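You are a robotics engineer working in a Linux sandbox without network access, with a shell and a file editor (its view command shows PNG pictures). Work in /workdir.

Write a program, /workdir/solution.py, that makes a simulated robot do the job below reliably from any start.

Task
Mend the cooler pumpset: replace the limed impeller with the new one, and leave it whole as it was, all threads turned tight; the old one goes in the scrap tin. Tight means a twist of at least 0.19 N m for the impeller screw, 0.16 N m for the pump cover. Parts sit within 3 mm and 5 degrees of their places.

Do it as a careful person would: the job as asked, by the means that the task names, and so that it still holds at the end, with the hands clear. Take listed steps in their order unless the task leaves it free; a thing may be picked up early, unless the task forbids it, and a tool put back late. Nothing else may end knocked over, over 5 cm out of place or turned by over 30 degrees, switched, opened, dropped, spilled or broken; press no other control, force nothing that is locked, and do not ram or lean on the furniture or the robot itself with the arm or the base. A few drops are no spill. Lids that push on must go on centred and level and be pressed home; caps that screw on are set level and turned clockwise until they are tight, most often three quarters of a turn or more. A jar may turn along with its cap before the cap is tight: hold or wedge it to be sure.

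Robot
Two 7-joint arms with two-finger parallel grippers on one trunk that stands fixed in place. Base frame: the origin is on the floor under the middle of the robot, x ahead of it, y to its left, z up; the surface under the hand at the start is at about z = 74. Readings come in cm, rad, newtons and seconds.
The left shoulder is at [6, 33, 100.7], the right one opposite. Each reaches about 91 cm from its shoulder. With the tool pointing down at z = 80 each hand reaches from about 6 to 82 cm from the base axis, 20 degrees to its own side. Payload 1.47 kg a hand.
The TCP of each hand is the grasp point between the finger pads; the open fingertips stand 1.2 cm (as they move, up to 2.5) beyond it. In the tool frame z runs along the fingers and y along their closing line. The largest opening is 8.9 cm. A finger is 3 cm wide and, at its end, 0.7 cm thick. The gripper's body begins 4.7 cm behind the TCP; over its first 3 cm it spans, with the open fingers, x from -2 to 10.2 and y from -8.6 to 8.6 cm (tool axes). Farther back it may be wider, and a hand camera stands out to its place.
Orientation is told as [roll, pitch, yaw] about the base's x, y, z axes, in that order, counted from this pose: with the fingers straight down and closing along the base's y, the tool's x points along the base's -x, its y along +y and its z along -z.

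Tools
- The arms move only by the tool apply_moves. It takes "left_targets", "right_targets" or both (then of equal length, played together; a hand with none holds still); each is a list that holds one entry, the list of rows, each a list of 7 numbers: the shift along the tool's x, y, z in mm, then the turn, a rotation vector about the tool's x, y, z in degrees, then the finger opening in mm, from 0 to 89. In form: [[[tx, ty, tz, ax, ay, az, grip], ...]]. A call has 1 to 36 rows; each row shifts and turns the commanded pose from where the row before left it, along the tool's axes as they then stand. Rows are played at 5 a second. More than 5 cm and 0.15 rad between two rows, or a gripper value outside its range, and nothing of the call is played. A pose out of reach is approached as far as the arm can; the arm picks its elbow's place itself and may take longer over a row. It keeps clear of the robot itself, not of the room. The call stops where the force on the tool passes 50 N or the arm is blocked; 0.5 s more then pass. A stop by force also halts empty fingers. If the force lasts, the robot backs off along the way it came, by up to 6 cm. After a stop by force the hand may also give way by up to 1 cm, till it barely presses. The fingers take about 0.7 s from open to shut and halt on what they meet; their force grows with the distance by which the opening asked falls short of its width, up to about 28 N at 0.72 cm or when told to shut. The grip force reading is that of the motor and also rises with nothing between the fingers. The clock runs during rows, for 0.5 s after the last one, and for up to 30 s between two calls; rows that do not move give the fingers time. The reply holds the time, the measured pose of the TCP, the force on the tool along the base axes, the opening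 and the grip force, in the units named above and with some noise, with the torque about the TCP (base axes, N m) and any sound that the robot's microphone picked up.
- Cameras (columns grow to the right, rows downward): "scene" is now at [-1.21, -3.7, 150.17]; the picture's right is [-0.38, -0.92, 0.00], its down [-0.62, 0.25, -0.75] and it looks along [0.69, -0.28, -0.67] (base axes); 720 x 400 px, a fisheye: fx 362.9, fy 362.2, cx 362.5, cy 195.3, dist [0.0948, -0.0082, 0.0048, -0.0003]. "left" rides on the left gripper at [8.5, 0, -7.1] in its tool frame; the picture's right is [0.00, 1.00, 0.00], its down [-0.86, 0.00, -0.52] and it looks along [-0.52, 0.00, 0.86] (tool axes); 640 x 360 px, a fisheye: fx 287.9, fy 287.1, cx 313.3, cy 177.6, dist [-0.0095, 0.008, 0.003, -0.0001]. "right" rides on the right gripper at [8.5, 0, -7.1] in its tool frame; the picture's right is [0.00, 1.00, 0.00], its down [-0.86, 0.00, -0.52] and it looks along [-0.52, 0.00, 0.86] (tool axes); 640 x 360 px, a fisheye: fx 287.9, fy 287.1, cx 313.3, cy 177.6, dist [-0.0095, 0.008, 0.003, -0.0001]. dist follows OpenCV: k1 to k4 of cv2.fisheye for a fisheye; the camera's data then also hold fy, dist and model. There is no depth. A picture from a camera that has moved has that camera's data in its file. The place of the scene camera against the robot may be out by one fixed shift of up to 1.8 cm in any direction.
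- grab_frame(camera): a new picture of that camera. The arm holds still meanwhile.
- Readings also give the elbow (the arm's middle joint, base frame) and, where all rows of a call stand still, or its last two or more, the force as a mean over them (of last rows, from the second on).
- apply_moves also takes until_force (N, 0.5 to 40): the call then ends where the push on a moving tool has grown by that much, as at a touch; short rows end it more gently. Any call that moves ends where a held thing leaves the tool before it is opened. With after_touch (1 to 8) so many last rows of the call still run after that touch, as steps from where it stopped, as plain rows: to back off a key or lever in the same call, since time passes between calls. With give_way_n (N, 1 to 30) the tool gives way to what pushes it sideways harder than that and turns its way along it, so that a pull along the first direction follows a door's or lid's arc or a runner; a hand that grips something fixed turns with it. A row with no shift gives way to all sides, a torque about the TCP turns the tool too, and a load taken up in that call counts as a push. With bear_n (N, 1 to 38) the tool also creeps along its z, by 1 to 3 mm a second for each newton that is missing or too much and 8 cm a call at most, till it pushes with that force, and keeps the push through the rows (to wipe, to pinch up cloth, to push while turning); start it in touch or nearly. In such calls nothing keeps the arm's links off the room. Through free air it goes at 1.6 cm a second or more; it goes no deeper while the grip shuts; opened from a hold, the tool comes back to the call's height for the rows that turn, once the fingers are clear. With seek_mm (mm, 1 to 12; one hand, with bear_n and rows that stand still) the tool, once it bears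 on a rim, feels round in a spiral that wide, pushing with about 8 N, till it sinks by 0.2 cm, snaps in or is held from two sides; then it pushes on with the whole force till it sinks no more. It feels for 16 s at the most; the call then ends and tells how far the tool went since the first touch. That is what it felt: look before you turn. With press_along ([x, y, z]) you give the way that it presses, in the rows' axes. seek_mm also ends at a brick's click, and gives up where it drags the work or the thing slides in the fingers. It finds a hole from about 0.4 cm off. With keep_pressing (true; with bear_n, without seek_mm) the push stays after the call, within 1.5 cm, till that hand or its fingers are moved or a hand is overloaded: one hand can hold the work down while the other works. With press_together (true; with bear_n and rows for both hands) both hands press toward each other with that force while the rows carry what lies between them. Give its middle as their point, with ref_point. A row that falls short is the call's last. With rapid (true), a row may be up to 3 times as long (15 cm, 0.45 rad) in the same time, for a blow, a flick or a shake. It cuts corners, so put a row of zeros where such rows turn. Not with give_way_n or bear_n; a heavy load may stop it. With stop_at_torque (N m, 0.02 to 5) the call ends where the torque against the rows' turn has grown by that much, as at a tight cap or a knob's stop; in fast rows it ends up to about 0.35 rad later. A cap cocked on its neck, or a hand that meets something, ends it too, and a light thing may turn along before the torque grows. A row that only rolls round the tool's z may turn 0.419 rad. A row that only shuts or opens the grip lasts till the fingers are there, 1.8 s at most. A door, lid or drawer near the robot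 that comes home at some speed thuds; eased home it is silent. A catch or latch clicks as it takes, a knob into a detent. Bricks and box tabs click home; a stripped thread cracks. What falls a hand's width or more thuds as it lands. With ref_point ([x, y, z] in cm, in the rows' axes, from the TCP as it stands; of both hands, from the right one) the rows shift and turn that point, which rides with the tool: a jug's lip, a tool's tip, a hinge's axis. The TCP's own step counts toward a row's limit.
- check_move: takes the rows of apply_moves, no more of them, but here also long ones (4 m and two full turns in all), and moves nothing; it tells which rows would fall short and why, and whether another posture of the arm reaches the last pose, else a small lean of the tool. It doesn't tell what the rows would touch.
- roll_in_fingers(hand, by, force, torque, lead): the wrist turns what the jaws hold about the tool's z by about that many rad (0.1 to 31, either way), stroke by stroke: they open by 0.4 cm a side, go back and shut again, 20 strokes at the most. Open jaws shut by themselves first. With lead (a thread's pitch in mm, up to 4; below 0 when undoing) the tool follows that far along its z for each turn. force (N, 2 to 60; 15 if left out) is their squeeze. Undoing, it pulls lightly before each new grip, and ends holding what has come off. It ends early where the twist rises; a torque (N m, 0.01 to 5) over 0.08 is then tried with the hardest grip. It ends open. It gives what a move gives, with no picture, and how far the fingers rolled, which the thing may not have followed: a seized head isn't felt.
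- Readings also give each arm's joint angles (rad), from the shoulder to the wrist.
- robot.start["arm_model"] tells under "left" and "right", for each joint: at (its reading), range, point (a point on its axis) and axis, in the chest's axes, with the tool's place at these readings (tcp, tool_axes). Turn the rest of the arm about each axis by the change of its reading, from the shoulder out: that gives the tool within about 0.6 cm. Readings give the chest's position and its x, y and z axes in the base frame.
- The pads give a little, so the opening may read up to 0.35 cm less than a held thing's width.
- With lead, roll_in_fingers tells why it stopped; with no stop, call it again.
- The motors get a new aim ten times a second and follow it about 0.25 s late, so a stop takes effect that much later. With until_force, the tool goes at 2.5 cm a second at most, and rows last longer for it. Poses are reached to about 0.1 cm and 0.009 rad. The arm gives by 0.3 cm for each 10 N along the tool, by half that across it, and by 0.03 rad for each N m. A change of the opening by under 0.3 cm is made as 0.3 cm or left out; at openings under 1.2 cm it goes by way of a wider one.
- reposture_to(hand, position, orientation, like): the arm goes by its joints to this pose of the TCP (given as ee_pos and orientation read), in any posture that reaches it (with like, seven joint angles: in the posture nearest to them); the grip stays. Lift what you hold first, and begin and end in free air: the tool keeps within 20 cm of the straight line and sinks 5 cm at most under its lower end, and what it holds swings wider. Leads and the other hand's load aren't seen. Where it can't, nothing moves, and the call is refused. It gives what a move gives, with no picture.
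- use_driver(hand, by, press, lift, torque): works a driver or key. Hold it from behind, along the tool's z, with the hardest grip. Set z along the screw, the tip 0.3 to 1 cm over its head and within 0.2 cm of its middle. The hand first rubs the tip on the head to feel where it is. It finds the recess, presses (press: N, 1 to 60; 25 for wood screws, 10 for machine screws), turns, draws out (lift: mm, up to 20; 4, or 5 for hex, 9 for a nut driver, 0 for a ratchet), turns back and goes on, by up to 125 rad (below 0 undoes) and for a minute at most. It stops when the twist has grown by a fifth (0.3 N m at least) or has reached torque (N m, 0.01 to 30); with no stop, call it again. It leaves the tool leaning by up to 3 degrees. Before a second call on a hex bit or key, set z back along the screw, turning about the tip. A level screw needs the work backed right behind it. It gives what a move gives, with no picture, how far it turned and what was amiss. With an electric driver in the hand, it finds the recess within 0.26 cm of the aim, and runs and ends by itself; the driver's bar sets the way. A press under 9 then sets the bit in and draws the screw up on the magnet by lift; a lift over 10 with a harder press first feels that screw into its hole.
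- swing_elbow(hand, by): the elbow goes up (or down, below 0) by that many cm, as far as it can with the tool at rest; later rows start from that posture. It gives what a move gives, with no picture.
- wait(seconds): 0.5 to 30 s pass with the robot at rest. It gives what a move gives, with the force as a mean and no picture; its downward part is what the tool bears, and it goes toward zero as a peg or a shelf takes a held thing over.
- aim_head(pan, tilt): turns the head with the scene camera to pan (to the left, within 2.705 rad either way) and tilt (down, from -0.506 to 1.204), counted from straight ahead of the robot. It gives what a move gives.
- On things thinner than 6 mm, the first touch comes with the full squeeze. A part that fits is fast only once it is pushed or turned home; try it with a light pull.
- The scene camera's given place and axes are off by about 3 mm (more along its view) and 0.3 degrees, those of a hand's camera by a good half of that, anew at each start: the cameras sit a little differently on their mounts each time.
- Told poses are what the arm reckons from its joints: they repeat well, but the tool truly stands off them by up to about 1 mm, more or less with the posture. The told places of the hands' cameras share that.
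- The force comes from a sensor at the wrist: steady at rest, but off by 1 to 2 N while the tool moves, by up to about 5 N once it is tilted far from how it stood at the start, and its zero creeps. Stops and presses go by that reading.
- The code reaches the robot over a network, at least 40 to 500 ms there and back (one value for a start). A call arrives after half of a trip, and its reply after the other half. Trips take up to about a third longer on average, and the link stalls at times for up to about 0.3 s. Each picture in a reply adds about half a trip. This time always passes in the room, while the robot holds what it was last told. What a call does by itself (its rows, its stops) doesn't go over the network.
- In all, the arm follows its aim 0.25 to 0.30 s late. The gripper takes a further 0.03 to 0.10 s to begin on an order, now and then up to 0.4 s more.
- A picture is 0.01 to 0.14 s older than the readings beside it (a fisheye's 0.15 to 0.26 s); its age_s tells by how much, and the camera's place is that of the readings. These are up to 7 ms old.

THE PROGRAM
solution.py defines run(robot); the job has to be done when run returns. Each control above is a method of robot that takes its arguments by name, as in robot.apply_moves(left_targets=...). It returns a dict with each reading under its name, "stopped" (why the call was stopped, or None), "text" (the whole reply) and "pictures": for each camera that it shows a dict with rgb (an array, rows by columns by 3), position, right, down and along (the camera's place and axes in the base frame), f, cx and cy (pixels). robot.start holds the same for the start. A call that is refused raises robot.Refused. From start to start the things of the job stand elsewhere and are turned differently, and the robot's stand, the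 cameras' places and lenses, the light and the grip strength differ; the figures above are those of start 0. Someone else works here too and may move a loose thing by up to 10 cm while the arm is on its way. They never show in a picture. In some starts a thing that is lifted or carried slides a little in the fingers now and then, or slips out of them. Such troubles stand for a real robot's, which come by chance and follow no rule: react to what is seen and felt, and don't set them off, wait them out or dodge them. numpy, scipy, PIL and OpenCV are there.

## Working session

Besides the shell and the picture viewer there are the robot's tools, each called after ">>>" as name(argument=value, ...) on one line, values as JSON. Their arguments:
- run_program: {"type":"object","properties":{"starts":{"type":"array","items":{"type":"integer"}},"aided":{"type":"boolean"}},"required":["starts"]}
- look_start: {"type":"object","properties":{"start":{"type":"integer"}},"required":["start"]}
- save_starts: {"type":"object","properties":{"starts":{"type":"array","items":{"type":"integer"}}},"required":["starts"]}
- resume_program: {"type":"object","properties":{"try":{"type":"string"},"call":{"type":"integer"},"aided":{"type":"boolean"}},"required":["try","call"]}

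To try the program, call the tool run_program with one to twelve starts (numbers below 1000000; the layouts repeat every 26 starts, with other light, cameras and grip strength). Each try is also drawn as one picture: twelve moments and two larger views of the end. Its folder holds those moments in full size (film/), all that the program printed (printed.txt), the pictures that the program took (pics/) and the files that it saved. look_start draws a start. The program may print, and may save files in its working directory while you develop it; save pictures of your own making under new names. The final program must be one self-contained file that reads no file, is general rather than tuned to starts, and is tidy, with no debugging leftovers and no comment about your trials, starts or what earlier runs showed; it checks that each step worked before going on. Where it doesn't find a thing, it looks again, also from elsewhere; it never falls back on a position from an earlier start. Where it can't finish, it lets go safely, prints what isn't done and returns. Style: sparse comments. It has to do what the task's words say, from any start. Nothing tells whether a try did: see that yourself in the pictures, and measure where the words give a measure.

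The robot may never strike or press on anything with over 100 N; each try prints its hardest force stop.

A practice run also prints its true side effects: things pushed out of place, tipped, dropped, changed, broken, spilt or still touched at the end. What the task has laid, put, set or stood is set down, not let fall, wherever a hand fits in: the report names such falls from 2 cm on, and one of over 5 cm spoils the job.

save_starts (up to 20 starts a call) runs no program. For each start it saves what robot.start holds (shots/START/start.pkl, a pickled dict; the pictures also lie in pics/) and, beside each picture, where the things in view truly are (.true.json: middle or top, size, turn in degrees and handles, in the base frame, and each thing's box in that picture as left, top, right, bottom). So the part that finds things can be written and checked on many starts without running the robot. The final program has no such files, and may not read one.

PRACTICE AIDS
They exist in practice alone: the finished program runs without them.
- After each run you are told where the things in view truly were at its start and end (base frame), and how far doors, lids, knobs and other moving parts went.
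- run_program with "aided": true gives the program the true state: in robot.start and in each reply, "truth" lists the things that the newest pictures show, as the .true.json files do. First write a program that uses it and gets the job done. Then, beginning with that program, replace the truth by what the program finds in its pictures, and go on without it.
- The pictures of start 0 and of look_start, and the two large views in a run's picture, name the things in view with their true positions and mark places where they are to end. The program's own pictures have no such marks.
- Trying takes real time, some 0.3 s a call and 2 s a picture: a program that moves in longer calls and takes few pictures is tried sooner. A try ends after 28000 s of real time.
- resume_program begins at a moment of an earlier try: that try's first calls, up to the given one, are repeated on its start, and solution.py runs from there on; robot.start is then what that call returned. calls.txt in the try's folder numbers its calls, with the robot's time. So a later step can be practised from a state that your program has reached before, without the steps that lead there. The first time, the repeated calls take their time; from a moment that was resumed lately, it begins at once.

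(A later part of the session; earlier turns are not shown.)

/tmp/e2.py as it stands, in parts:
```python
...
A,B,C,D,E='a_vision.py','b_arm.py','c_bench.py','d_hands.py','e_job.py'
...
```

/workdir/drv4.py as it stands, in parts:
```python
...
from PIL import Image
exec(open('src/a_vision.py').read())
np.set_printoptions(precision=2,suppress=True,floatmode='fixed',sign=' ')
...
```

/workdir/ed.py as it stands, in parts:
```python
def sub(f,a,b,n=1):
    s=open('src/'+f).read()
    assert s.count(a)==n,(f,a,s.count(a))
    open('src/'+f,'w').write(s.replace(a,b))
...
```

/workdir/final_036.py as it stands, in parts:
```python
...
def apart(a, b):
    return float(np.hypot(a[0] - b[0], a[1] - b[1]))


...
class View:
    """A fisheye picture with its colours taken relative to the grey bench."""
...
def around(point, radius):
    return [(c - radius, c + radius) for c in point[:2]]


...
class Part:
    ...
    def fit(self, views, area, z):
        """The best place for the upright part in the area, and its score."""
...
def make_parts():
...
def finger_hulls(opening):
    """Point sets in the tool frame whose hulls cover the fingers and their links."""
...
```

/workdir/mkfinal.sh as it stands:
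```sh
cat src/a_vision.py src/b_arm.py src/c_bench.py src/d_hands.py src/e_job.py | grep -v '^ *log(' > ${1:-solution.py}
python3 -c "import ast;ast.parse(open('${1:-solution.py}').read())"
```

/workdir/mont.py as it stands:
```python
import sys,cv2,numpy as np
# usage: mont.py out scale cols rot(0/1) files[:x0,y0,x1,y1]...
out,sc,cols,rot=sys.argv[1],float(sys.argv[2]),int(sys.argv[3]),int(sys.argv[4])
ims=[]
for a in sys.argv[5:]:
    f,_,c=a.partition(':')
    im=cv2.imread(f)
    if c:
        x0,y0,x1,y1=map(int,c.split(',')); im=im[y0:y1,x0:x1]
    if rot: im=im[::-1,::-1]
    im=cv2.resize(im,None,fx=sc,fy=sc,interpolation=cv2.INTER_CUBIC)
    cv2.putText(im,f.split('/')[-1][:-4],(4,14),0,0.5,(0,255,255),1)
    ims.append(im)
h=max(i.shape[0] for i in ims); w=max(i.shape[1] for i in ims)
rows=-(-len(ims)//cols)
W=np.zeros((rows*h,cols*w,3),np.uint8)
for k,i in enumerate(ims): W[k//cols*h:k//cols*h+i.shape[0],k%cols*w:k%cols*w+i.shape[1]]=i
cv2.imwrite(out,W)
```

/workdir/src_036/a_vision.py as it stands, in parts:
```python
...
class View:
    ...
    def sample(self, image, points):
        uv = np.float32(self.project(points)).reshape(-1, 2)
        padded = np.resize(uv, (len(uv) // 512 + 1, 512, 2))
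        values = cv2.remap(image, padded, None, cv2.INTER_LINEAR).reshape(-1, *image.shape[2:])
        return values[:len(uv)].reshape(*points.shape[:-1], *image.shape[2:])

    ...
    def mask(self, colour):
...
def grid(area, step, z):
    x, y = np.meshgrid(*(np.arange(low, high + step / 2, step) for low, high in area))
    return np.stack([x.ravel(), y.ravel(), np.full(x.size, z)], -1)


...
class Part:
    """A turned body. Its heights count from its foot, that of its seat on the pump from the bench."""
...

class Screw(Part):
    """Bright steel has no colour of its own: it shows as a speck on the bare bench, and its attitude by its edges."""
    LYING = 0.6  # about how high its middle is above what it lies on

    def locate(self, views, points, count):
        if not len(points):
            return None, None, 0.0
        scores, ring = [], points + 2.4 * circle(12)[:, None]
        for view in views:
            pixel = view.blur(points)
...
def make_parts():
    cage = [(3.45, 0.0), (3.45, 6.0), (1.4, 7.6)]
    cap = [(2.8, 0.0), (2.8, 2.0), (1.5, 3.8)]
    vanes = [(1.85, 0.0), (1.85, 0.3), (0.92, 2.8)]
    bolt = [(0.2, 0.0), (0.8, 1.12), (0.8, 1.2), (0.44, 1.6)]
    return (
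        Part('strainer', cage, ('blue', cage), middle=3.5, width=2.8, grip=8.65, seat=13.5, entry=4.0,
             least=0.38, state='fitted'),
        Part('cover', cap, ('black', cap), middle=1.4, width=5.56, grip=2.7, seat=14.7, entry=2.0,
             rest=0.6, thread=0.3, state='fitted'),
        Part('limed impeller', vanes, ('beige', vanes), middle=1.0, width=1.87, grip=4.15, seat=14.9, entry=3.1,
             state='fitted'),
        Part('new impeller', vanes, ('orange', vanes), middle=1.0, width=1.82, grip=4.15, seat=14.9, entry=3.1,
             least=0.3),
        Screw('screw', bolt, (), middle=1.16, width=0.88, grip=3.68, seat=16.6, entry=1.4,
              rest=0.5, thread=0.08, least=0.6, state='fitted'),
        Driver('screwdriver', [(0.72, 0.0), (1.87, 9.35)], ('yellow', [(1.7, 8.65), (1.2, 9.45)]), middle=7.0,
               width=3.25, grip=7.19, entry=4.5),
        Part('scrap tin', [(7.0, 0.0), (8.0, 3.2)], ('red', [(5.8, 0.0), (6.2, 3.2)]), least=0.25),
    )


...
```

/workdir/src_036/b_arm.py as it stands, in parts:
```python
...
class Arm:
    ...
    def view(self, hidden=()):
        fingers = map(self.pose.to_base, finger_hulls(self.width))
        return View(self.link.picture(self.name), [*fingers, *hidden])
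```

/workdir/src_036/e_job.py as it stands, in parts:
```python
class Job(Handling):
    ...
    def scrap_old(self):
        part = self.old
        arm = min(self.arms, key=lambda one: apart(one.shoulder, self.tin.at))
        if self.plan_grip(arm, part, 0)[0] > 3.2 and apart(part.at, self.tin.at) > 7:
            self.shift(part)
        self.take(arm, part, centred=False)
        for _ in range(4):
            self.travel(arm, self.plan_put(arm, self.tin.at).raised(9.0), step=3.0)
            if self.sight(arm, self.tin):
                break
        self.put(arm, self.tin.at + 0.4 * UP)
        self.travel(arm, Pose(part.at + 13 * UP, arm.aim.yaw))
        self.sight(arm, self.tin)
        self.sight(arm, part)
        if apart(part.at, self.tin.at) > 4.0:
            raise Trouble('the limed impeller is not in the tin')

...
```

View /workdir/v/seat.png

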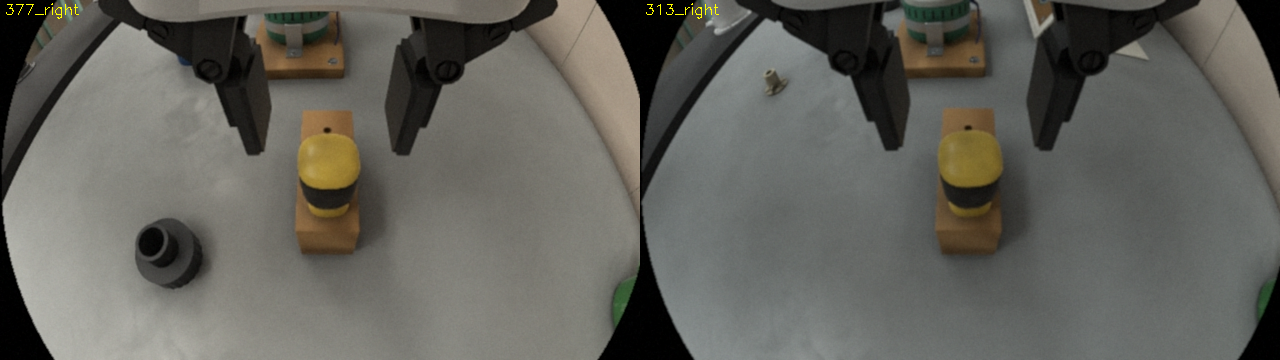

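```bash
cd /workdir && python3 mont.py v/seat.png 1 2 1 runs/037_start431/pics/375_right.png runs/038_start426/pics/311_right.png; cmp solution.py final_036.py && echo final in place
```

```text
final in place
```

View /workdir/v/seat.png

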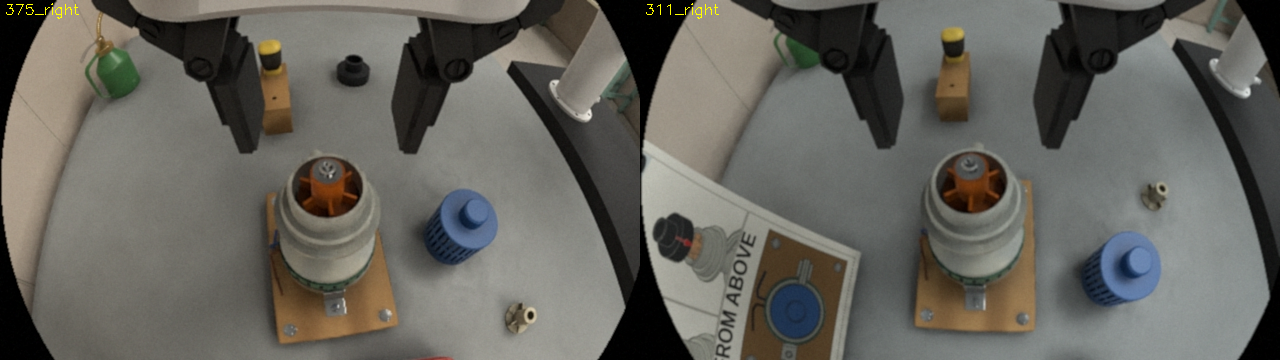

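>>> run_program(starts=[438,439,440,441,442,443,444,445,446,447,448,449])

```text
start 438: the program ran to its end; ended at 824 s after 310 calls; force stops 0; side effects: none; picture: runs/039_start438/film.png
truly, at the start (base frame, cm): new impeller middle [72.7, -18.1, 75.4], turned 6.0 degrees; pump cover middle [65.0, -5.0, 90.6], turned -90.0 degrees; pump strainer middle [65.0, -5.0, 91.3], turned -90.0 degrees; kpump scrap top [73.5, 27.4, 74.4], turned -93.0 degrees
truly, at the end (base frame, cm): pump strainer middle [65.0, -5.0, 91.3], turned -91.0 degrees; limed impeller middle [73.2, 26.4, 75.8], turned -135.0 degrees; kpump scrap top [73.5, 27.4, 74.4], turned -93.0 degrees; stubby screwdriver middle [69.3, -31.9, 79.5], turned -1.0 degrees; scrap tin middle [73.5, 27.4, 75.6], turned -93.0 degrees
Trouble: the fingers missed the screwdriver.
Trouble: the fingers missed the screwdriver.
The pumpset is mended, and the limed impeller is in the scrap tin.

start 439: the program ran to its end; ended at 837 s after 316 calls; force stops 0; side effects: none; picture: runs/039_start439/film.png
truly, at the start (base frame, cm): new impeller middle [71.3, -21.3, 75.4], turned 121.0 degrees; pump cover middle [65.0, -10.0, 90.6], turned -90.0 degrees; pump strainer middle [65.0, -10.0, 91.3], turned -90.0 degrees; kpump scrap top [73.7, 7.5, 74.4], turned -104.0 degrees
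truly, at the end (base frame, cm): pump strainer middle [65.0, -10.0, 91.3], turned -88.0 degrees; limed impeller middle [74.1, 8.9, 75.8], turned -132.0 degrees; kpump scrap top [73.7, 7.5, 74.4], turned -104.0 degrees; stubby screwdriver middle [69.4, -37.0, 79.5], turned 1.0 degrees
Trouble: the new impeller slipped out of the fingers.
The pumpset is mended, and the limed impeller is in the scrap tin.

start 440: the program ran to its end; ended at 807 s after 259 calls; force stops 0; side effects: none; picture: runs/039_start440/film.png
truly, at the start (base frame, cm): new impeller middle [38.5, -13.6, 75.4], turned 10.0 degrees; pump cover middle [65.0, 0.0, 90.6], turned -90.0 degrees; pump strainer middle [65.0, 0.0, 91.3], turned -90.0 degrees; kpump scrap top [69.0, 19.2, 74.4], turned -57.0 degrees
truly, at the end (base frame, cm): pump strainer middle [65.0, 0.0, 91.3], turned -90.0 degrees; limed impeller middle [69.7, 16.7, 75.8], turned -106.0 degrees; kpump scrap top [69.0, 19.2, 74.4], turned -57.0 degrees; stubby screwdriver middle [68.7, -27.0, 79.5], turned -177.0 degrees
The pumpset is mended, and the limed impeller is in the scrap tin.

start 441: the program ran to its end; ended at 742 s after 266 calls; force stops 0; side effects: none; picture: runs/039_start441/film.png
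truly, at the start (base frame, cm): new impeller middle [50.1, -6.8, 75.4], turned -2.0 degrees; pump cover middle [65.0, -10.0, 90.6], turned -90.0 degrees; pump strainer middle [65.0, -10.0, 91.3], turned -90.0 degrees; kpump scrap top [71.2, 12.4, 74.4], turned -100.0 degrees
truly, at the end (base frame, cm): pump strainer middle [65.0, -10.0, 91.3], turned -90.0 degrees; limed impeller middle [71.5, 13.7, 75.8], turned -131.0 degrees; kpump scrap top [71.2, 12.4, 74.4], turned -100.0 degrees; stubby screwdriver middle [69.4, -37.0, 79.5], turned -1.0 degrees
The pumpset is mended, and the limed impeller is in the scrap tin.

start 442: the program ran to its end; ended at 728 s after 263 calls; force stops 0; side effects: none; picture: runs/039_start442/film.png
truly, at the start (base frame, cm): new impeller middle [43.8, -19.0, 75.4], turned -116.0 degrees; pump cover middle [65.0, -5.0, 90.6], turned -90.0 degrees; pump strainer middle [65.0, -5.0, 91.3], turned -90.0 degrees; kpump scrap top [58.8, 13.2, 74.4], turned -75.0 degrees
truly, at the end (base frame, cm): pump cover middle [65.0, -5.0, 90.6], turned 94.0 degrees; pump strainer middle [65.0, -5.0, 91.3], turned -90.0 degrees; limed impeller middle [59.2, 11.1, 75.8], turned -117.0 degrees; kpump scrap top [58.8, 13.2, 74.4], turned -75.0 degrees; stubby screwdriver middle [69.4, -32.0, 79.5], turned -1.0 degrees
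The pumpset is mended, and the limed impeller is in the scrap tin.

start 443: the program ran to its end; ended at 756 s after 261 calls; force stops 0; side effects: none; picture: runs/039_start443/film.png
truly, at the start (base frame, cm): new impeller middle [47.8, -23.1, 75.4], turned 95.0 degrees; pump cover middle [65.0, -10.0, 90.6], turned -90.0 degrees; pump strainer middle [65.0, -10.0, 91.3], turned -90.0 degrees; kpump scrap top [60.7, 18.5, 74.4], turned -53.0 degrees
truly, at the end (base frame, cm): pump strainer middle [65.0, -10.0, 91.3], turned -90.0 degrees; limed impeller middle [60.9, 16.6, 75.8], turned -101.0 degrees; kpump scrap top [60.7, 18.5, 74.4], turned -53.0 degrees; stubby screwdriver middle [68.7, -36.9, 79.5], turned -180.0 degrees
The pumpset is mended, and the limed impeller is in the scrap tin.

start 444: the program ran to its end; ended at 750 s after 276 calls; force stops 0; side effects: none; picture: runs/039_start444/film.png
truly, at the start (base frame, cm): new impeller middle [51.7, -17.9, 75.4], turned 44.0 degrees; pump cover middle [65.0, 0.0, 90.6], turned -90.0 degrees; pump strainer middle [65.0, 0.0, 91.3], turned -90.0 degrees; kpump scrap top [69.0, 30.1, 74.4], turned -95.0 degrees
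truly, at the end (base frame, cm): pump strainer middle [65.0, 0.0, 91.3], turned -84.0 degrees; limed impeller middle [68.8, 30.8, 75.8], turned -106.0 degrees; kpump scrap top [69.0, 30.1, 74.4], turned -95.0 degrees; stubby screwdriver middle [69.3, -27.0, 79.5], turned 0.0 degrees; scrap tin middle [69.0, 30.1, 75.6], turned -95.0 degrees
The pumpset is mended, and the limed impeller is in the scrap tin.

start 445: the program ran to its end; ended at 770 s after 264 calls; force stops 0; side effects: none; picture: runs/039_start445/film.png
truly, at the start (base frame, cm): new impeller middle [52.9, -19.2, 75.4], turned -167.0 degrees; pump cover middle [65.0, -5.0, 90.6], turned -90.0 degrees; pump strainer middle [65.0, -5.0, 91.3], turned -90.0 degrees; kpump scrap top [58.0, 20.9, 74.4], turned -107.0 degrees
truly, at the end (base frame, cm): pump strainer middle [65.0, -5.0, 91.3], turned -90.0 degrees; limed impeller middle [57.6, 20.0, 75.8], turned -97.0 degrees; kpump scrap top [58.0, 20.9, 74.4], turned -107.0 degrees; stubby screwdriver middle [68.7, -32.0, 79.5], turned -171.0 degrees; scrap tin middle [58.0, 20.9, 75.6], turned -107.0 degrees
The pumpset is mended, and the limed impeller is in the scrap tin.

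start 446: the program ran to its end; ended at 735 s after 265 calls; force stops 0; side effects: none; picture: runs/039_start446/film.png
truly, at the start (base frame, cm): new impeller middle [51.9, 1.9, 75.4], turned 11.0 degrees; pump cover middle [65.0, 5.0, 90.6], turned -90.0 degrees; pump strainer middle [65.0, 5.0, 91.3], turned -90.0 degrees; kpump scrap top [67.1, 35.5, 74.4], turned -121.0 degrees
truly, at the end (base frame, cm): pump strainer middle [65.0, 5.0, 91.3], turned -89.0 degrees; limed impeller middle [67.6, 37.0, 75.8], turned -152.0 degrees; kpump scrap top [67.1, 35.5, 74.4], turned -121.0 degrees; scrap tin middle [67.1, 35.5, 75.6], turned -121.0 degrees; stubby screwdriver middle [68.7, -21.9, 79.5], turned 177.0 degrees
The pumpset is mended, and the limed impeller is in the scrap tin.

start 447: the program ran to its end; ended at 706 s after 263 calls; force stops 0; side effects: none; picture: runs/039_start447/film.png
truly, at the start (base frame, cm): new impeller middle [45.4, -19.8, 75.4], turned -34.0 degrees; pump cover middle [65.0, -5.0, 90.6], turned -90.0 degrees; pump strainer middle [65.0, -5.0, 91.3], turned -90.0 degrees; kpump scrap top [62.9, 14.4, 74.4], turned -127.0 degrees
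truly, at the end (base frame, cm): pump strainer middle [65.0, -5.0, 91.3], turned -91.0 degrees; limed impeller middle [63.7, 16.2, 75.8], turned -102.0 degrees; kpump scrap top [62.9, 14.4, 74.4], turned -127.0 degrees; stubby screwdriver middle [68.7, -32.0, 79.5], turned 178.0 degrees
The pumpset is mended, and the limed impeller is in the scrap tin.

start 448: the program ran to its end; ended at 856 s after 320 calls; force stops 0; side effects: none; picture: runs/039_start448/film.png
truly, at the start (base frame, cm): new impeller middle [60.6, -24.5, 75.4], turned 86.0 degrees; pump cover middle [65.0, -10.0, 90.6], turned -90.0 degrees; pump strainer middle [65.0, -10.0, 91.3], turned -90.0 degrees; kpump scrap top [57.6, 23.6, 74.4], turned -113.0 degrees; scrap tin middle [57.6, 23.6, 75.6], turned -113.0 degrees
truly, at the end (base frame, cm): pump strainer middle [65.0, -10.0, 91.3], turned -91.0 degrees; limed impeller middle [58.5, 25.4, 75.8], turned -101.0 degrees; kpump scrap top [57.6, 23.6, 74.4], turned -113.0 degrees; stubby screwdriver middle [68.7, -36.9, 79.5], turned -178.0 degrees; scrap tin middle [57.6, 23.6, 75.6], turned -113.0 degrees
Trouble: the screw has not run in.
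The pumpset is mended, and the limed impeller is in the scrap tin.

start 449: the program ran to its end; ended at 691 s after 264 calls; force stops 0; side effects: none; picture: runs/039_start449/film.png
truly, at the start (base frame, cm): new impeller middle [59.7, -23.2, 75.4], turned -57.0 degrees; pump cover middle [65.0, -10.0, 90.6], turned -90.0 degrees; pump strainer middle [65.0, -10.0, 91.3], turned -90.0 degrees; kpump scrap top [65.3, 20.6, 74.4], turned -98.0 degrees
truly, at the end (base frame, cm): pump strainer middle [65.0, -10.0, 91.3], turned -90.0 degrees; limed impeller middle [66.1, 22.3, 75.8], turned -131.0 degrees; kpump scrap top [65.3, 20.6, 74.4], turned -98.0 degrees; stubby screwdriver middle [68.7, -37.0, 79.5], turned 177.0 degrees; scrap tin middle [65.3, 20.6, 75.6], turned -98.0 degrees
Trouble: the limed impeller is not in the tin.
Trouble: there is no room to grip the limed impeller.
Trouble: there is no room to grip the limed impeller.
Trouble: there is no room to grip the limed impeller.
Trouble: there is no room to grip the limed impeller.
Trouble: there is no room to grip the limed impeller.
Trouble: there is no room to grip the limed impeller.
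Trouble: there is no room to grip the limed impeller.
Trouble: there is no room to grip the limed impeller.
Trouble: there is no room to grip the limed impeller.
Trouble: there is no room to grip the limed impeller.
Trouble: there is no room to grip the limed impeller.
Not done: scrap old, stand back
```

```bash
cd /workdir; ls runs/039_start449/pics | grep png | tail -6; tail -12 runs/039_start449/calls.txt; python3 mont.py v/449.png 1 2 1 $(ls runs/039_start449/pics/*.png | tail -4)
```

```text
255_right.png
278_right.png
295_left.png
300_left.png
306_left.png
307_left.png
253 669.8 s apply_moves
254 671.4 s apply_moves
255 672.6 s apply_moves
256 676.2 s apply_moves
257 676.2 s grab_frame
258 678.6 s apply_moves
259 681.7 s apply_moves
260 683.1 s apply_moves
261 685.1 s apply_moves
262 685.1 s grab_frame
263 685.3 s grab_frame
264 691.4 s apply_moves
```

View /workdir/v/449.png

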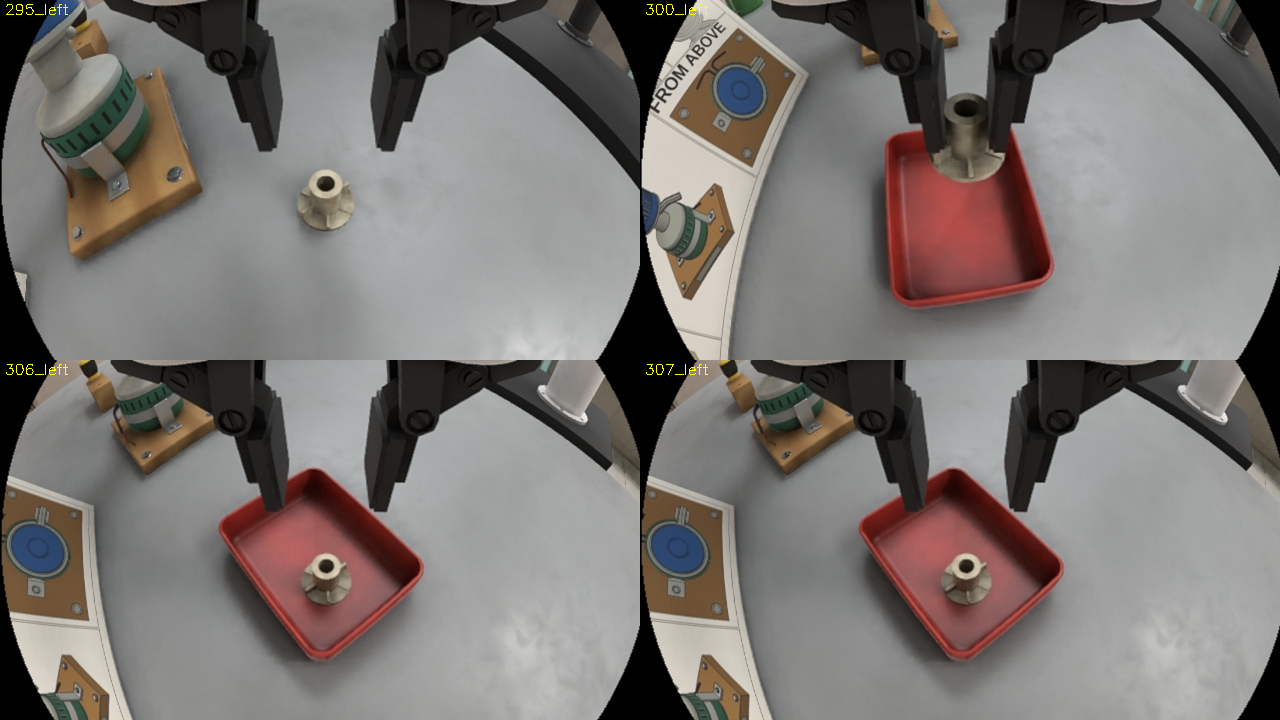

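View /workdir/runs/039_start449/film.png

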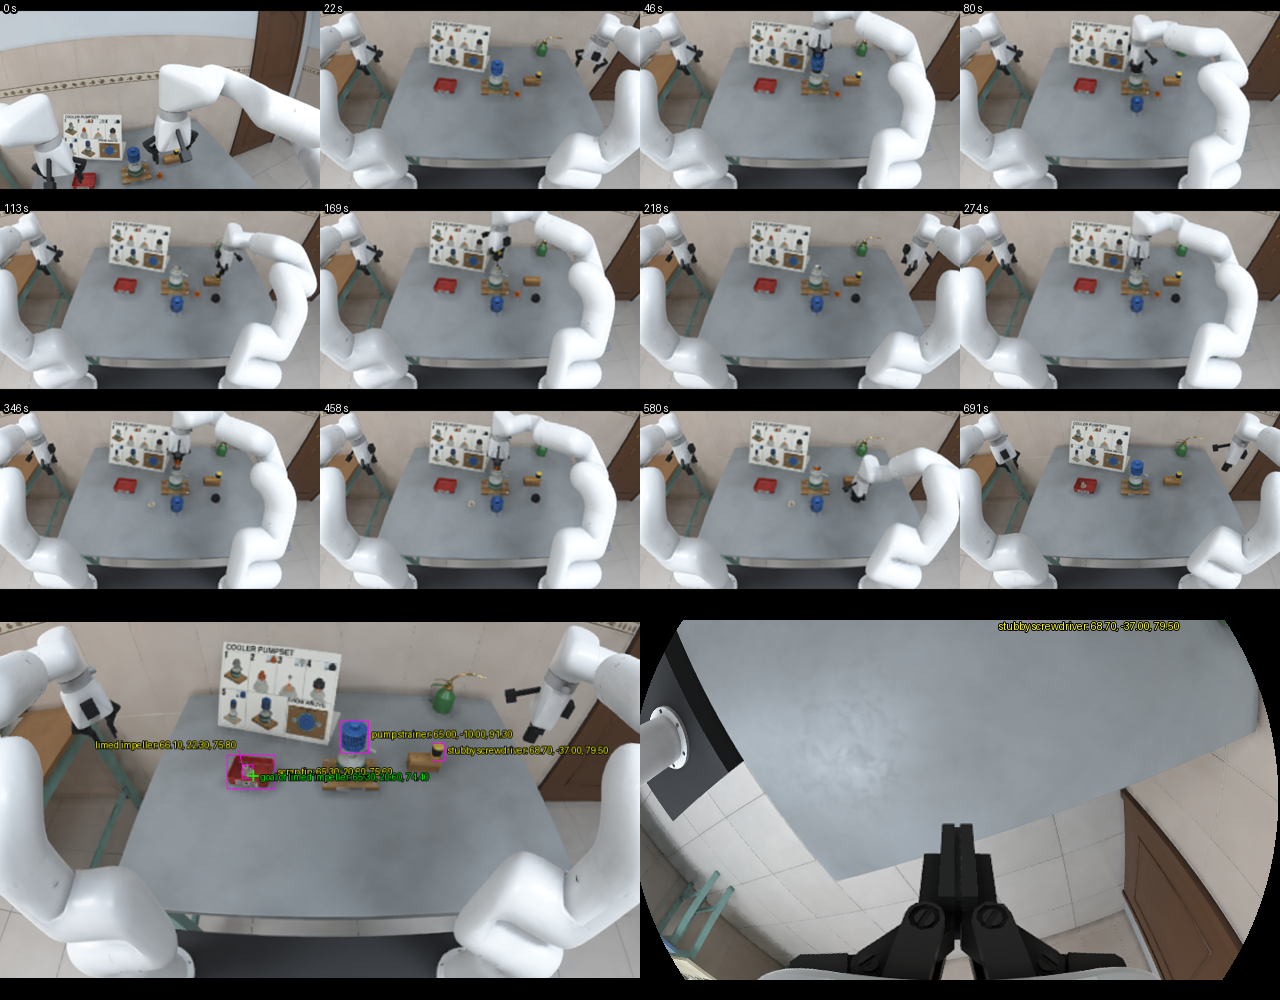

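```bash
cd /workdir && cat > tins.py <<'E'
import sys, json, glob, re, cv2, numpy as np, importlib.util
spec=importlib.util.spec_from_file_location('s',sys.argv[1]); S=importlib.util.module_from_spec(spec); sys.modules['s']=S; spec.loader.exec_module(S)
TIN={10:(59.4,36.2),11:(63.5,23.9),12:(64.8,19.2),13:(71.9,15.9),14:(57.9,17.2),15:(60.3,8.7),16:(63.0,30.2),17:(73.9,15.6),18:(66.3,19.1),19:(77.7,14.9),20:(68.8,22.3),21:(63.6,25.3),
22:(73.5,27.4),23:(73.7,7.5),24:(69.0,19.2),25:(71.2,12.4),0:(58.8,13.2),1:(60.7,18.5),2:(69.0,30.1),3:(58.0,20.9),4:(67.1,35.5),5:(62.9,14.4),6:(57.6,23.6),7:(65.3,20.6)}
def load(f,width):
    c=json.load(open(f[:-4]+'.json')); c['rgb']=cv2.imread(f)[...,::-1]
    if width is None: return S.View(c)
    y=np.array(c['right']); d=np.array(c['down']); a=np.array(c['along'])
    x=-0.855*d-0.519*a; z=-0.519*d+0.855*a; A=np.column_stack([x,y,z]); p=np.array(c['position'])-A@[8.5,0,-7.1]
    return S.View(c,[h@A.T+p for h in S.finger_hulls(width)])
if __name__=='__main__':
    errs=[]
    for d in sorted(glob.glob('runs/03[0169]_*')):
        s=int(d.split('start')[1]); 
        if s%26 not in TIN: continue
        t=np.array([*TIN[s%26],74.0]); pics=sorted(glob.glob(d+'/pics/*.png'))
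        parts=S.make_parts(); tin,old=parts[6],parts[2]; out=[]
        views=[load(f,None) for f in pics[3:6]]
        at,sc=tin.fit(views,S.BENCH,74.0); out.append((S.apart(at,t),sc))
        for f,w in ((pics[-3],1.87),(pics[-2],3.45)):
            at,sc=tin.fit([load(f,w)],S.around(t,12),74.0); out.append((S.apart(at,t),sc))
        o,osc=old.fit([load(pics[-1],3.45)],S.around(t,12),74.4)
        errs.append([e for e,_ in out]+[s_ for _,s_ in out])
        print(d[5:],' '.join('%.1f(%.2f)'%e for e in out),'old off true tin %.1f (%.2f) off seen %.1f'%(S.apart(o,t),osc,S.apart(o,at)))
    print('mean',np.mean(errs,0).round(2),'max',np.max(errs,0).round(2),'min',np.min(errs,0).round(2))
E
python3 tins.py final_036.py; python3 - <<'E'
import json,glob
f=sorted(glob.glob('/workdir/shots/*/pics/*scene*.true.json'))[0]
for t in (lambda j: j if isinstance(j,list) else j.get('things',j))(json.load(open(f))):
    if 'scrap' in str(t): print(t)
E
```

```text
030_start402 0.9(0.67) 1.3(0.53) 0.4(0.50) old off true tin 1.4 (0.97) off seen 1.0
030_start403 1.0(0.67) 1.4(0.51) 0.0(0.45) old off true tin 1.4 (0.97) off seen 1.4
030_start404 0.6(0.77) 1.8(0.58) 1.2(0.55) old off true tin 1.9 (0.99) off seen 0.9
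030_start405 1.0(0.74) 1.1(0.51) 1.0(0.47) old off true tin 1.1 (0.98) off seen 0.1
030_start406 0.7(0.77) 1.3(0.67) 1.3(0.54) old off true tin 1.5 (0.91) off seen 0.3
030_start407 0.5(0.68) 1.0(0.55) 1.1(0.55) old off true tin 0.9 (0.99) off seen 0.2
030_start408 0.7(0.68) 1.5(0.69) 1.2(0.65) old off true tin 1.5 (0.98) off seen 0.3
030_start409 1.4(0.67) 1.4(0.70) 0.7(0.70) old off true tin 1.4 (0.99) off seen 0.9
030_start410 1.0(0.65) 1.9(0.54) 1.2(0.60) old off true tin 0.9 (0.95) off seen 0.4
030_start411 0.3(0.74) 1.6(0.65) 1.1(0.70) old off true tin 0.8 (0.98) off seen 0.4
030_start412 2.0(0.66) 0.5(0.50) 1.5(0.61) old off true tin 1.4 (0.98) off seen 2.8
030_start413 0.4(0.70) 1.3(0.61) 0.6(0.53) old off true tin 1.1 (0.98) off seen 1.0
031_start414 0.9(0.69) 3.0(0.46) 0.6(0.46) old off true tin 2.8 (0.98) off seen 3.3
031_start415 0.6(0.63) 1.7(0.59) 1.0(0.68) old off true tin 0.8 (0.91) off seen 0.4
031_start416 0.4(0.71) 1.8(0.66) 1.2(0.77) old off true tin 1.2 (1.00) off seen 0.2
031_start417 0.7(0.71) 1.8(0.62) 1.4(0.67) old off true tin 1.1 (0.99) off seen 0.3
031_start418 0.6(0.64) 1.4(0.65) 0.9(0.66) old off true tin 1.5 (0.98) off seen 0.7
031_start419 1.2(0.68) 2.9(0.42) 1.6(0.44) old off true tin 2.8 (0.93) off seen 1.2
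031_start420 0.5(0.75) 3.5(0.59) 1.7(0.40) old off true tin 1.9 (0.87) off seen 0.4
031_start421 0.7(0.71) 1.7(0.70) 1.1(0.63) old off true tin 1.6 (0.96) off seen 0.5
031_start422 1.1(0.68) 1.4(0.47) 1.1(0.52) old off true tin 3.5 (0.99) off seen 2.6
031_start423 0.8(0.71) 1.5(0.69) 0.8(0.50) old off true tin 1.5 (0.96) off seen 0.7
036_start426 0.6(0.65) 1.6(0.54) 1.6(0.41) old off true tin 1.6 (0.97) off seen 0.1
036_start427 0.9(0.71) 0.8(0.60) 1.6(0.67) old off true tin 1.4 (0.99) off seen 0.3
036_start428 0.7(0.67) 1.5(0.68) 1.3(0.67) old off true tin 1.5 (0.95) off seen 0.2
036_start429 1.4(0.69) 1.8(0.60) 0.6(0.58) old off true tin 2.0 (0.93) off seen 1.4
036_start430 0.8(0.81) 1.4(0.60) 1.1(0.58) old off true tin 1.6 (0.99) off seen 0.5
036_start431 0.6(0.70) 1.3(0.60) 1.4(0.63) old off true tin 1.2 (0.97) off seen 0.6
036_start432 0.2(0.71) 1.6(0.70) 1.4(0.72) old off true tin 1.7 (1.00) off seen 0.4
036_start433 0.8(0.65) 1.6(0.75) 1.5(0.60) old off true tin 2.0 (0.96) off seen 0.4
036_start434 0.7(0.64) 1.6(0.61) 1.6(0.61) old off true tin 1.4 (1.00) off seen 2.9
036_start435 1.8(0.66) 1.2(0.73) 1.4(0.62) old off true tin 1.2 (0.95) off seen 0.4
036_start436 1.3(0.67) 2.3(0.56) 1.9(0.62) old off true tin 1.4 (0.96) off seen 0.5
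036_start437 0.3(0.72) 1.0(0.65) 1.9(0.41) old off true tin 0.8 (0.92) off seen 1.1
039_start438 0.6(0.68) 1.2(0.63) 1.0(0.70) old off true tin 1.0 (0.96) off seen 0.2
039_start439 0.2(0.73) 1.6(0.70) 1.5(0.56) old off true tin 1.5 (0.98) off seen 3.1
039_start440 1.7(0.65) 2.7(0.40) 1.2(0.61) old off true tin 2.5 (0.97) off seen 1.4
039_start441 2.0(0.66) 1.5(0.71) 1.6(0.69) old off true tin 1.6 (0.95) off seen 0.2
039_start442 0.8(0.75) 1.6(0.61) 2.0(0.55) old off true tin 2.0 (1.00) off seen 0.5
039_start443 0.5(0.72) 1.8(0.59) 2.1(0.61) old off true tin 2.1 (0.98) off seen 0.5
039_start444 0.5(0.66) 0.8(0.55) 0.9(0.67) old off true tin 0.8 (1.00) off seen 0.9
039_start445 1.1(0.72) 1.2(0.64) 1.4(0.55) old off true tin 1.0 (0.99) off seen 2.3
039_start446 0.5(0.82) 1.1(0.66) 1.0(0.52) old off true tin 1.5 (0.94) off seen 0.7
039_start447 0.3(0.73) 1.8(0.71) 1.4(0.67) old off true tin 2.1 (0.94) off seen 0.8
039_start448 1.3(0.71) 1.6(0.72) 1.2(0.54) old off true tin 2.0 (0.99) off seen 0.8
039_start449 0.5(0.64) 1.8(0.67) 1.9(0.44) old off true tin 2.0 (0.94) off seen 3.8
mean [0.83 1.59 1.24 0.7  0.61 0.58] max [2.03 3.53 2.06 0.82 0.75 0.77] min [0.2  0.52 0.   0.63 0.4  0.4 ]
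{'name': 'kpump scrap', 'top': [58.8, 13.2, 74.4], 'size': [12.4, 9.4], 'yaw': -75.0}
```

```bash
cd /workdir && python3 - <<'E'
from ed import *
sub('a_vision.py', '''class Screw(Part):
''', '''class Tin(Part):
    """It is found as a round body, and then placed by the box round its oblong rim."""
    SIDES = (10.4, 13.4)

    def fit(self, views, area, z):
        at, score = super().fit(views, area, z)
        rim = grid(around(at, 11.0), 0.2, z + self.height)
        red = np.mean([view.sample(view.mask('red'), rim) for view in views], 0) > 0.5
        if red.any():
            middle, sides, _ = cv2.minAreaRect(np.float32(rim[red, :2]))
            log('tin', np.sort(sides))
            if abs(np.sort(sides) - self.SIDES).max() < 1.5:
                at = np.append(middle, z)
        return at, score


class Screw(Part):
''')
sub('a_vision.py', "Part('scrap tin'", "Tin('scrap tin'")
sub('e_job.py', "apart(part.at, self.tin.at) > 4.0", "apart(part.at, self.tin.at) > 5.5")
E
cat src/a_vision.py src/b_arm.py src/c_bench.py src/d_hands.py src/e_job.py > v/dev.py; echo "
def log(*a): print(np.round(a[1],1), end=' ')" >> v/dev.py; python3 tins.py v/dev.py | cut -c1-170
```

```text
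[11.  13.8] [ 9.9 12.8] [10.  12.8] 030_start402 1.4(0.67) 0.4(0.53) 0.4(0.50) old off true tin 1.4 (0.97) off seen 1.5
[11.8 13.4] [ 9.9 12.8] [10.1 12.9] 030_start403 1.8(0.67) 0.2(0.51) 0.2(0.45) old off true tin 1.4 (0.97) off seen 1.5
[11.2 13. ] [ 9.8 12.7] [ 9.7 13. ] 030_start404 0.9(0.77) 0.4(0.58) 0.5(0.55) old off true tin 1.9 (0.99) off seen 1.3
[10.7 13.9] [ 9.6 12.7] [ 9.7 12.7] 030_start405 0.7(0.74) 0.2(0.51) 0.3(0.47) old off true tin 1.1 (0.98) off seen 0.9
[11.  13.3] [ 9.8 12.8] [ 9.8 12.9] 030_start406 0.9(0.77) 0.4(0.67) 0.5(0.54) old off true tin 1.5 (0.91) off seen 1.0
[11.9 13.3] [ 9.8 12.8] [ 9.9 13. ] 030_start407 0.5(0.68) 0.4(0.55) 0.3(0.55) old off true tin 0.9 (0.99) off seen 0.8
[11.6 13.1] [ 9.9 13. ] [ 9.9 13.2] 030_start408 1.3(0.68) 0.1(0.69) 0.2(0.65) old off true tin 1.5 (0.98) off seen 1.2
[12.2 13.4] [ 9.8 12.8] [ 9.8 12.8] 030_start409 1.4(0.67) 0.2(0.70) 0.3(0.70) old off true tin 1.4 (0.99) off seen 1.1
[11.9 13.3] [ 9.9 12.9] [10. 13.] 030_start410 1.4(0.65) 0.3(0.54) 0.3(0.60) old off true tin 0.9 (0.95) off seen 1.2
[11.4 13.3] [ 9.8 12.8] [ 9.8 12.8] 030_start411 0.9(0.74) 0.4(0.65) 0.3(0.70) old off true tin 0.8 (0.98) off seen 0.7
[11.5 13.7] [10.  12.7] [10.  12.9] 030_start412 0.9(0.66) 0.2(0.50) 0.2(0.61) old off true tin 1.4 (0.98) off seen 1.2
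[11.5 13.3] [ 9.7 12.7] [ 9.7 12.7] 030_start413 1.3(0.70) 0.2(0.61) 0.2(0.53) old off true tin 1.1 (0.98) off seen 0.8
[11.  14.3] [ 9.8 12.5] [ 9.7 12.6] 031_start414 1.2(0.69) 0.2(0.46) 0.2(0.46) old off true tin 2.8 (0.98) off seen 2.9
[11.6 13.3] [10. 13.] [10.  12.9] 031_start415 1.0(0.63) 0.5(0.59) 0.5(0.68) old off true tin 0.8 (0.91) off seen 0.9
[11.  14.5] [10.1 13.1] [10.1 13. ] 031_start416 0.7(0.71) 0.3(0.66) 0.3(0.77) old off true tin 1.2 (1.00) off seen 1.4
[10.5 13.5] [ 9.9 12.8] [10.  12.8] 031_start417 0.2(0.71) 0.2(0.62) 0.2(0.67) old off true tin 1.1 (0.99) off seen 1.2
[10.9 14.2] [ 9.8 12.8] [ 9.8 13. ] 031_start418 1.7(0.64) 0.2(0.65) 0.2(0.66) old off true tin 1.5 (0.98) off seen 1.3
[10.3 13. ] [10.  13.1] [10.  13.6] 031_start419 0.3(0.68) 0.1(0.42) 0.3(0.44) old off true tin 2.8 (0.93) off seen 2.6
[ 9.9 14.5] [ 9.8 12.8] [ 9.8 13.1] 031_start420 1.2(0.75) 0.2(0.59) 0.3(0.40) old off true tin 1.9 (0.87) off seen 1.6
[11. 13.] [10.  13.2] [10.1 13.6] 031_start421 0.7(0.71) 0.1(0.70) 0.1(0.63) old off true tin 1.6 (0.96) off seen 1.7
[11.3 13. ] [ 9.9 13.3] [ 9.9 13.4] 031_start422 0.7(0.68) 0.5(0.47) 0.4(0.52) old off true tin 3.5 (0.99) off seen 3.0
[11.6 13.3] [ 9.7 12.7] [ 9.7 12.7] 031_start423 1.4(0.71) 0.2(0.69) 0.3(0.50) old off true tin 1.5 (0.96) off seen 1.2
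[10.6 13.2] [ 9.9 12.9] [ 9.9 13. ] 036_start426 0.7(0.65) 0.2(0.54) 0.3(0.41) old off true tin 1.6 (0.97) off seen 1.4
[11.7 13.5] [ 9.9 12.8] [ 9.9 12.8] 036_start427 1.2(0.71) 0.1(0.60) 0.2(0.67) old off true tin 1.4 (0.99) off seen 1.3
[11.5 13.2] [11.3 13.2] [10.1 13.2] 036_start428 1.2(0.67) 0.4(0.68) 0.1(0.67) old off true tin 1.5 (0.95) off seen 1.4
[11.3 13.1] [11.3 12.7] [ 9.9 12.6] 036_start429 0.8(0.69) 0.2(0.60) 0.3(0.58) old off true tin 2.0 (0.93) off seen 1.9
[10.8 14.2] [ 9.8 12.8] [ 9.8 13. ] 036_start430 1.5(0.81) 0.2(0.60) 0.3(0.58) old off true tin 1.6 (0.99) off seen 1.3
[11.2 13.5] [10.1 13.2] [10.1 13.1] 036_start431 0.9(0.70) 0.1(0.60) 0.1(0.63) old off true tin 1.2 (0.97) off seen 1.3
[10.5 14.5] [ 9.7 12.7] [ 9.7 12.9] 036_start432 1.2(0.71) 0.5(0.70) 0.6(0.72) old off true tin 1.7 (1.00) off seen 1.2
[12.  13.1] [10.1 13.1] [10.1 13.2] 036_start433 0.8(0.65) 0.2(0.75) 0.3(0.60) old off true tin 2.0 (0.96) off seen 1.6
[11.5 13. ] [ 9.8 12.9] [ 9.9 13. ] 036_start434 1.1(0.64) 0.1(0.61) 0.2(0.61) old off true tin 1.4 (1.00) off seen 1.2
[11.8 13.2] [ 9.8 12.8] [ 9.8 12.8] 036_start435 0.9(0.66) 0.2(0.73) 0.2(0.62) old off true tin 1.2 (0.95) off seen 1.0
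[10.8 13.1] [ 9.8 12.7] [ 9.8 12.7] 036_start436 1.0(0.67) 0.1(0.56) 0.1(0.62) old off true tin 1.4 (0.96) off seen 1.4
[12.  14.6] [ 9.8 12.9] [10.  12.8] 036_start437 0.3(0.72) 0.2(0.65) 0.3(0.41) old off true tin 0.8 (0.92) off seen 0.8
[11.9 13.1] [ 9.9 12.9] [10.  12.9] 039_start438 0.6(0.68) 0.1(0.63) 0.2(0.70) old off true tin 1.0 (0.96) off seen 1.1
[12.4 13.1] [ 9.8 12.8] [ 9.9 12.9] 039_start439 0.2(0.73) 0.2(0.70) 0.4(0.56) old off true tin 1.5 (0.98) off seen 1.2
[11.5 13.6] [ 9.9 12.6] [ 9.8 12.7] 039_start440 0.5(0.65) 0.3(0.40) 0.1(0.61) old off true tin 2.5 (0.97) off seen 2.6
[11.3 13.3] [10.2 13. ] [10.1 13.2] 039_start441 0.3(0.66) 0.3(0.71) 0.3(0.69) old off true tin 1.6 (0.95) off seen 1.3
[10.3 13.2] [ 9.8 12.8] [ 9.9 12.7] 039_start442 0.5(0.75) 0.3(0.61) 0.3(0.55) old off true tin 2.0 (1.00) off seen 2.1
[11.9 13.5] [ 9.8 12.6] [ 9.8 12.7] 039_start443 0.5(0.72) 0.1(0.59) 0.1(0.61) old off true tin 2.1 (0.98) off seen 1.9
[10.8 13.1] [ 9.8 12.7] [ 9.9 13. ] 039_start444 0.4(0.66) 0.2(0.55) 0.2(0.67) old off true tin 0.8 (1.00) off seen 0.6
[10.1 13.9] [10. 13.] [10.  13.1] 039_start445 1.1(0.72) 0.1(0.64) 0.0(0.55) old off true tin 1.0 (0.99) off seen 1.0
[10.6 15. ] [ 9.6 12.6] [ 9.6 12.8] 039_start446 0.5(0.82) 0.0(0.66) 0.2(0.52) old off true tin 1.5 (0.94) off seen 1.3
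[11.6 14.2] [10. 13.] [10.  13.4] 039_start447 1.4(0.73) 0.2(0.71) 0.2(0.67) old off true tin 2.1 (0.94) off seen 1.9
[10.4 14.7] [ 9.9 13.1] [ 9.9 13.2] 039_start448 1.6(0.71) 0.3(0.72) 0.4(0.54) old off true tin 2.0 (0.99) off seen 1.6
[11.3 13. ] [10.  13.2] [10. 13.] 039_start449 0.7(0.64) 0.2(0.67) 0.2(0.44) old off true tin 2.0 (0.94) off seen 1.7
mean [0.93 0.24 0.27 0.7  0.61 0.58] max [1.8  0.51 0.57 0.82 0.75 0.77] min [0.2  0.02 0.03 0.63 0.4  0.4 ]
```

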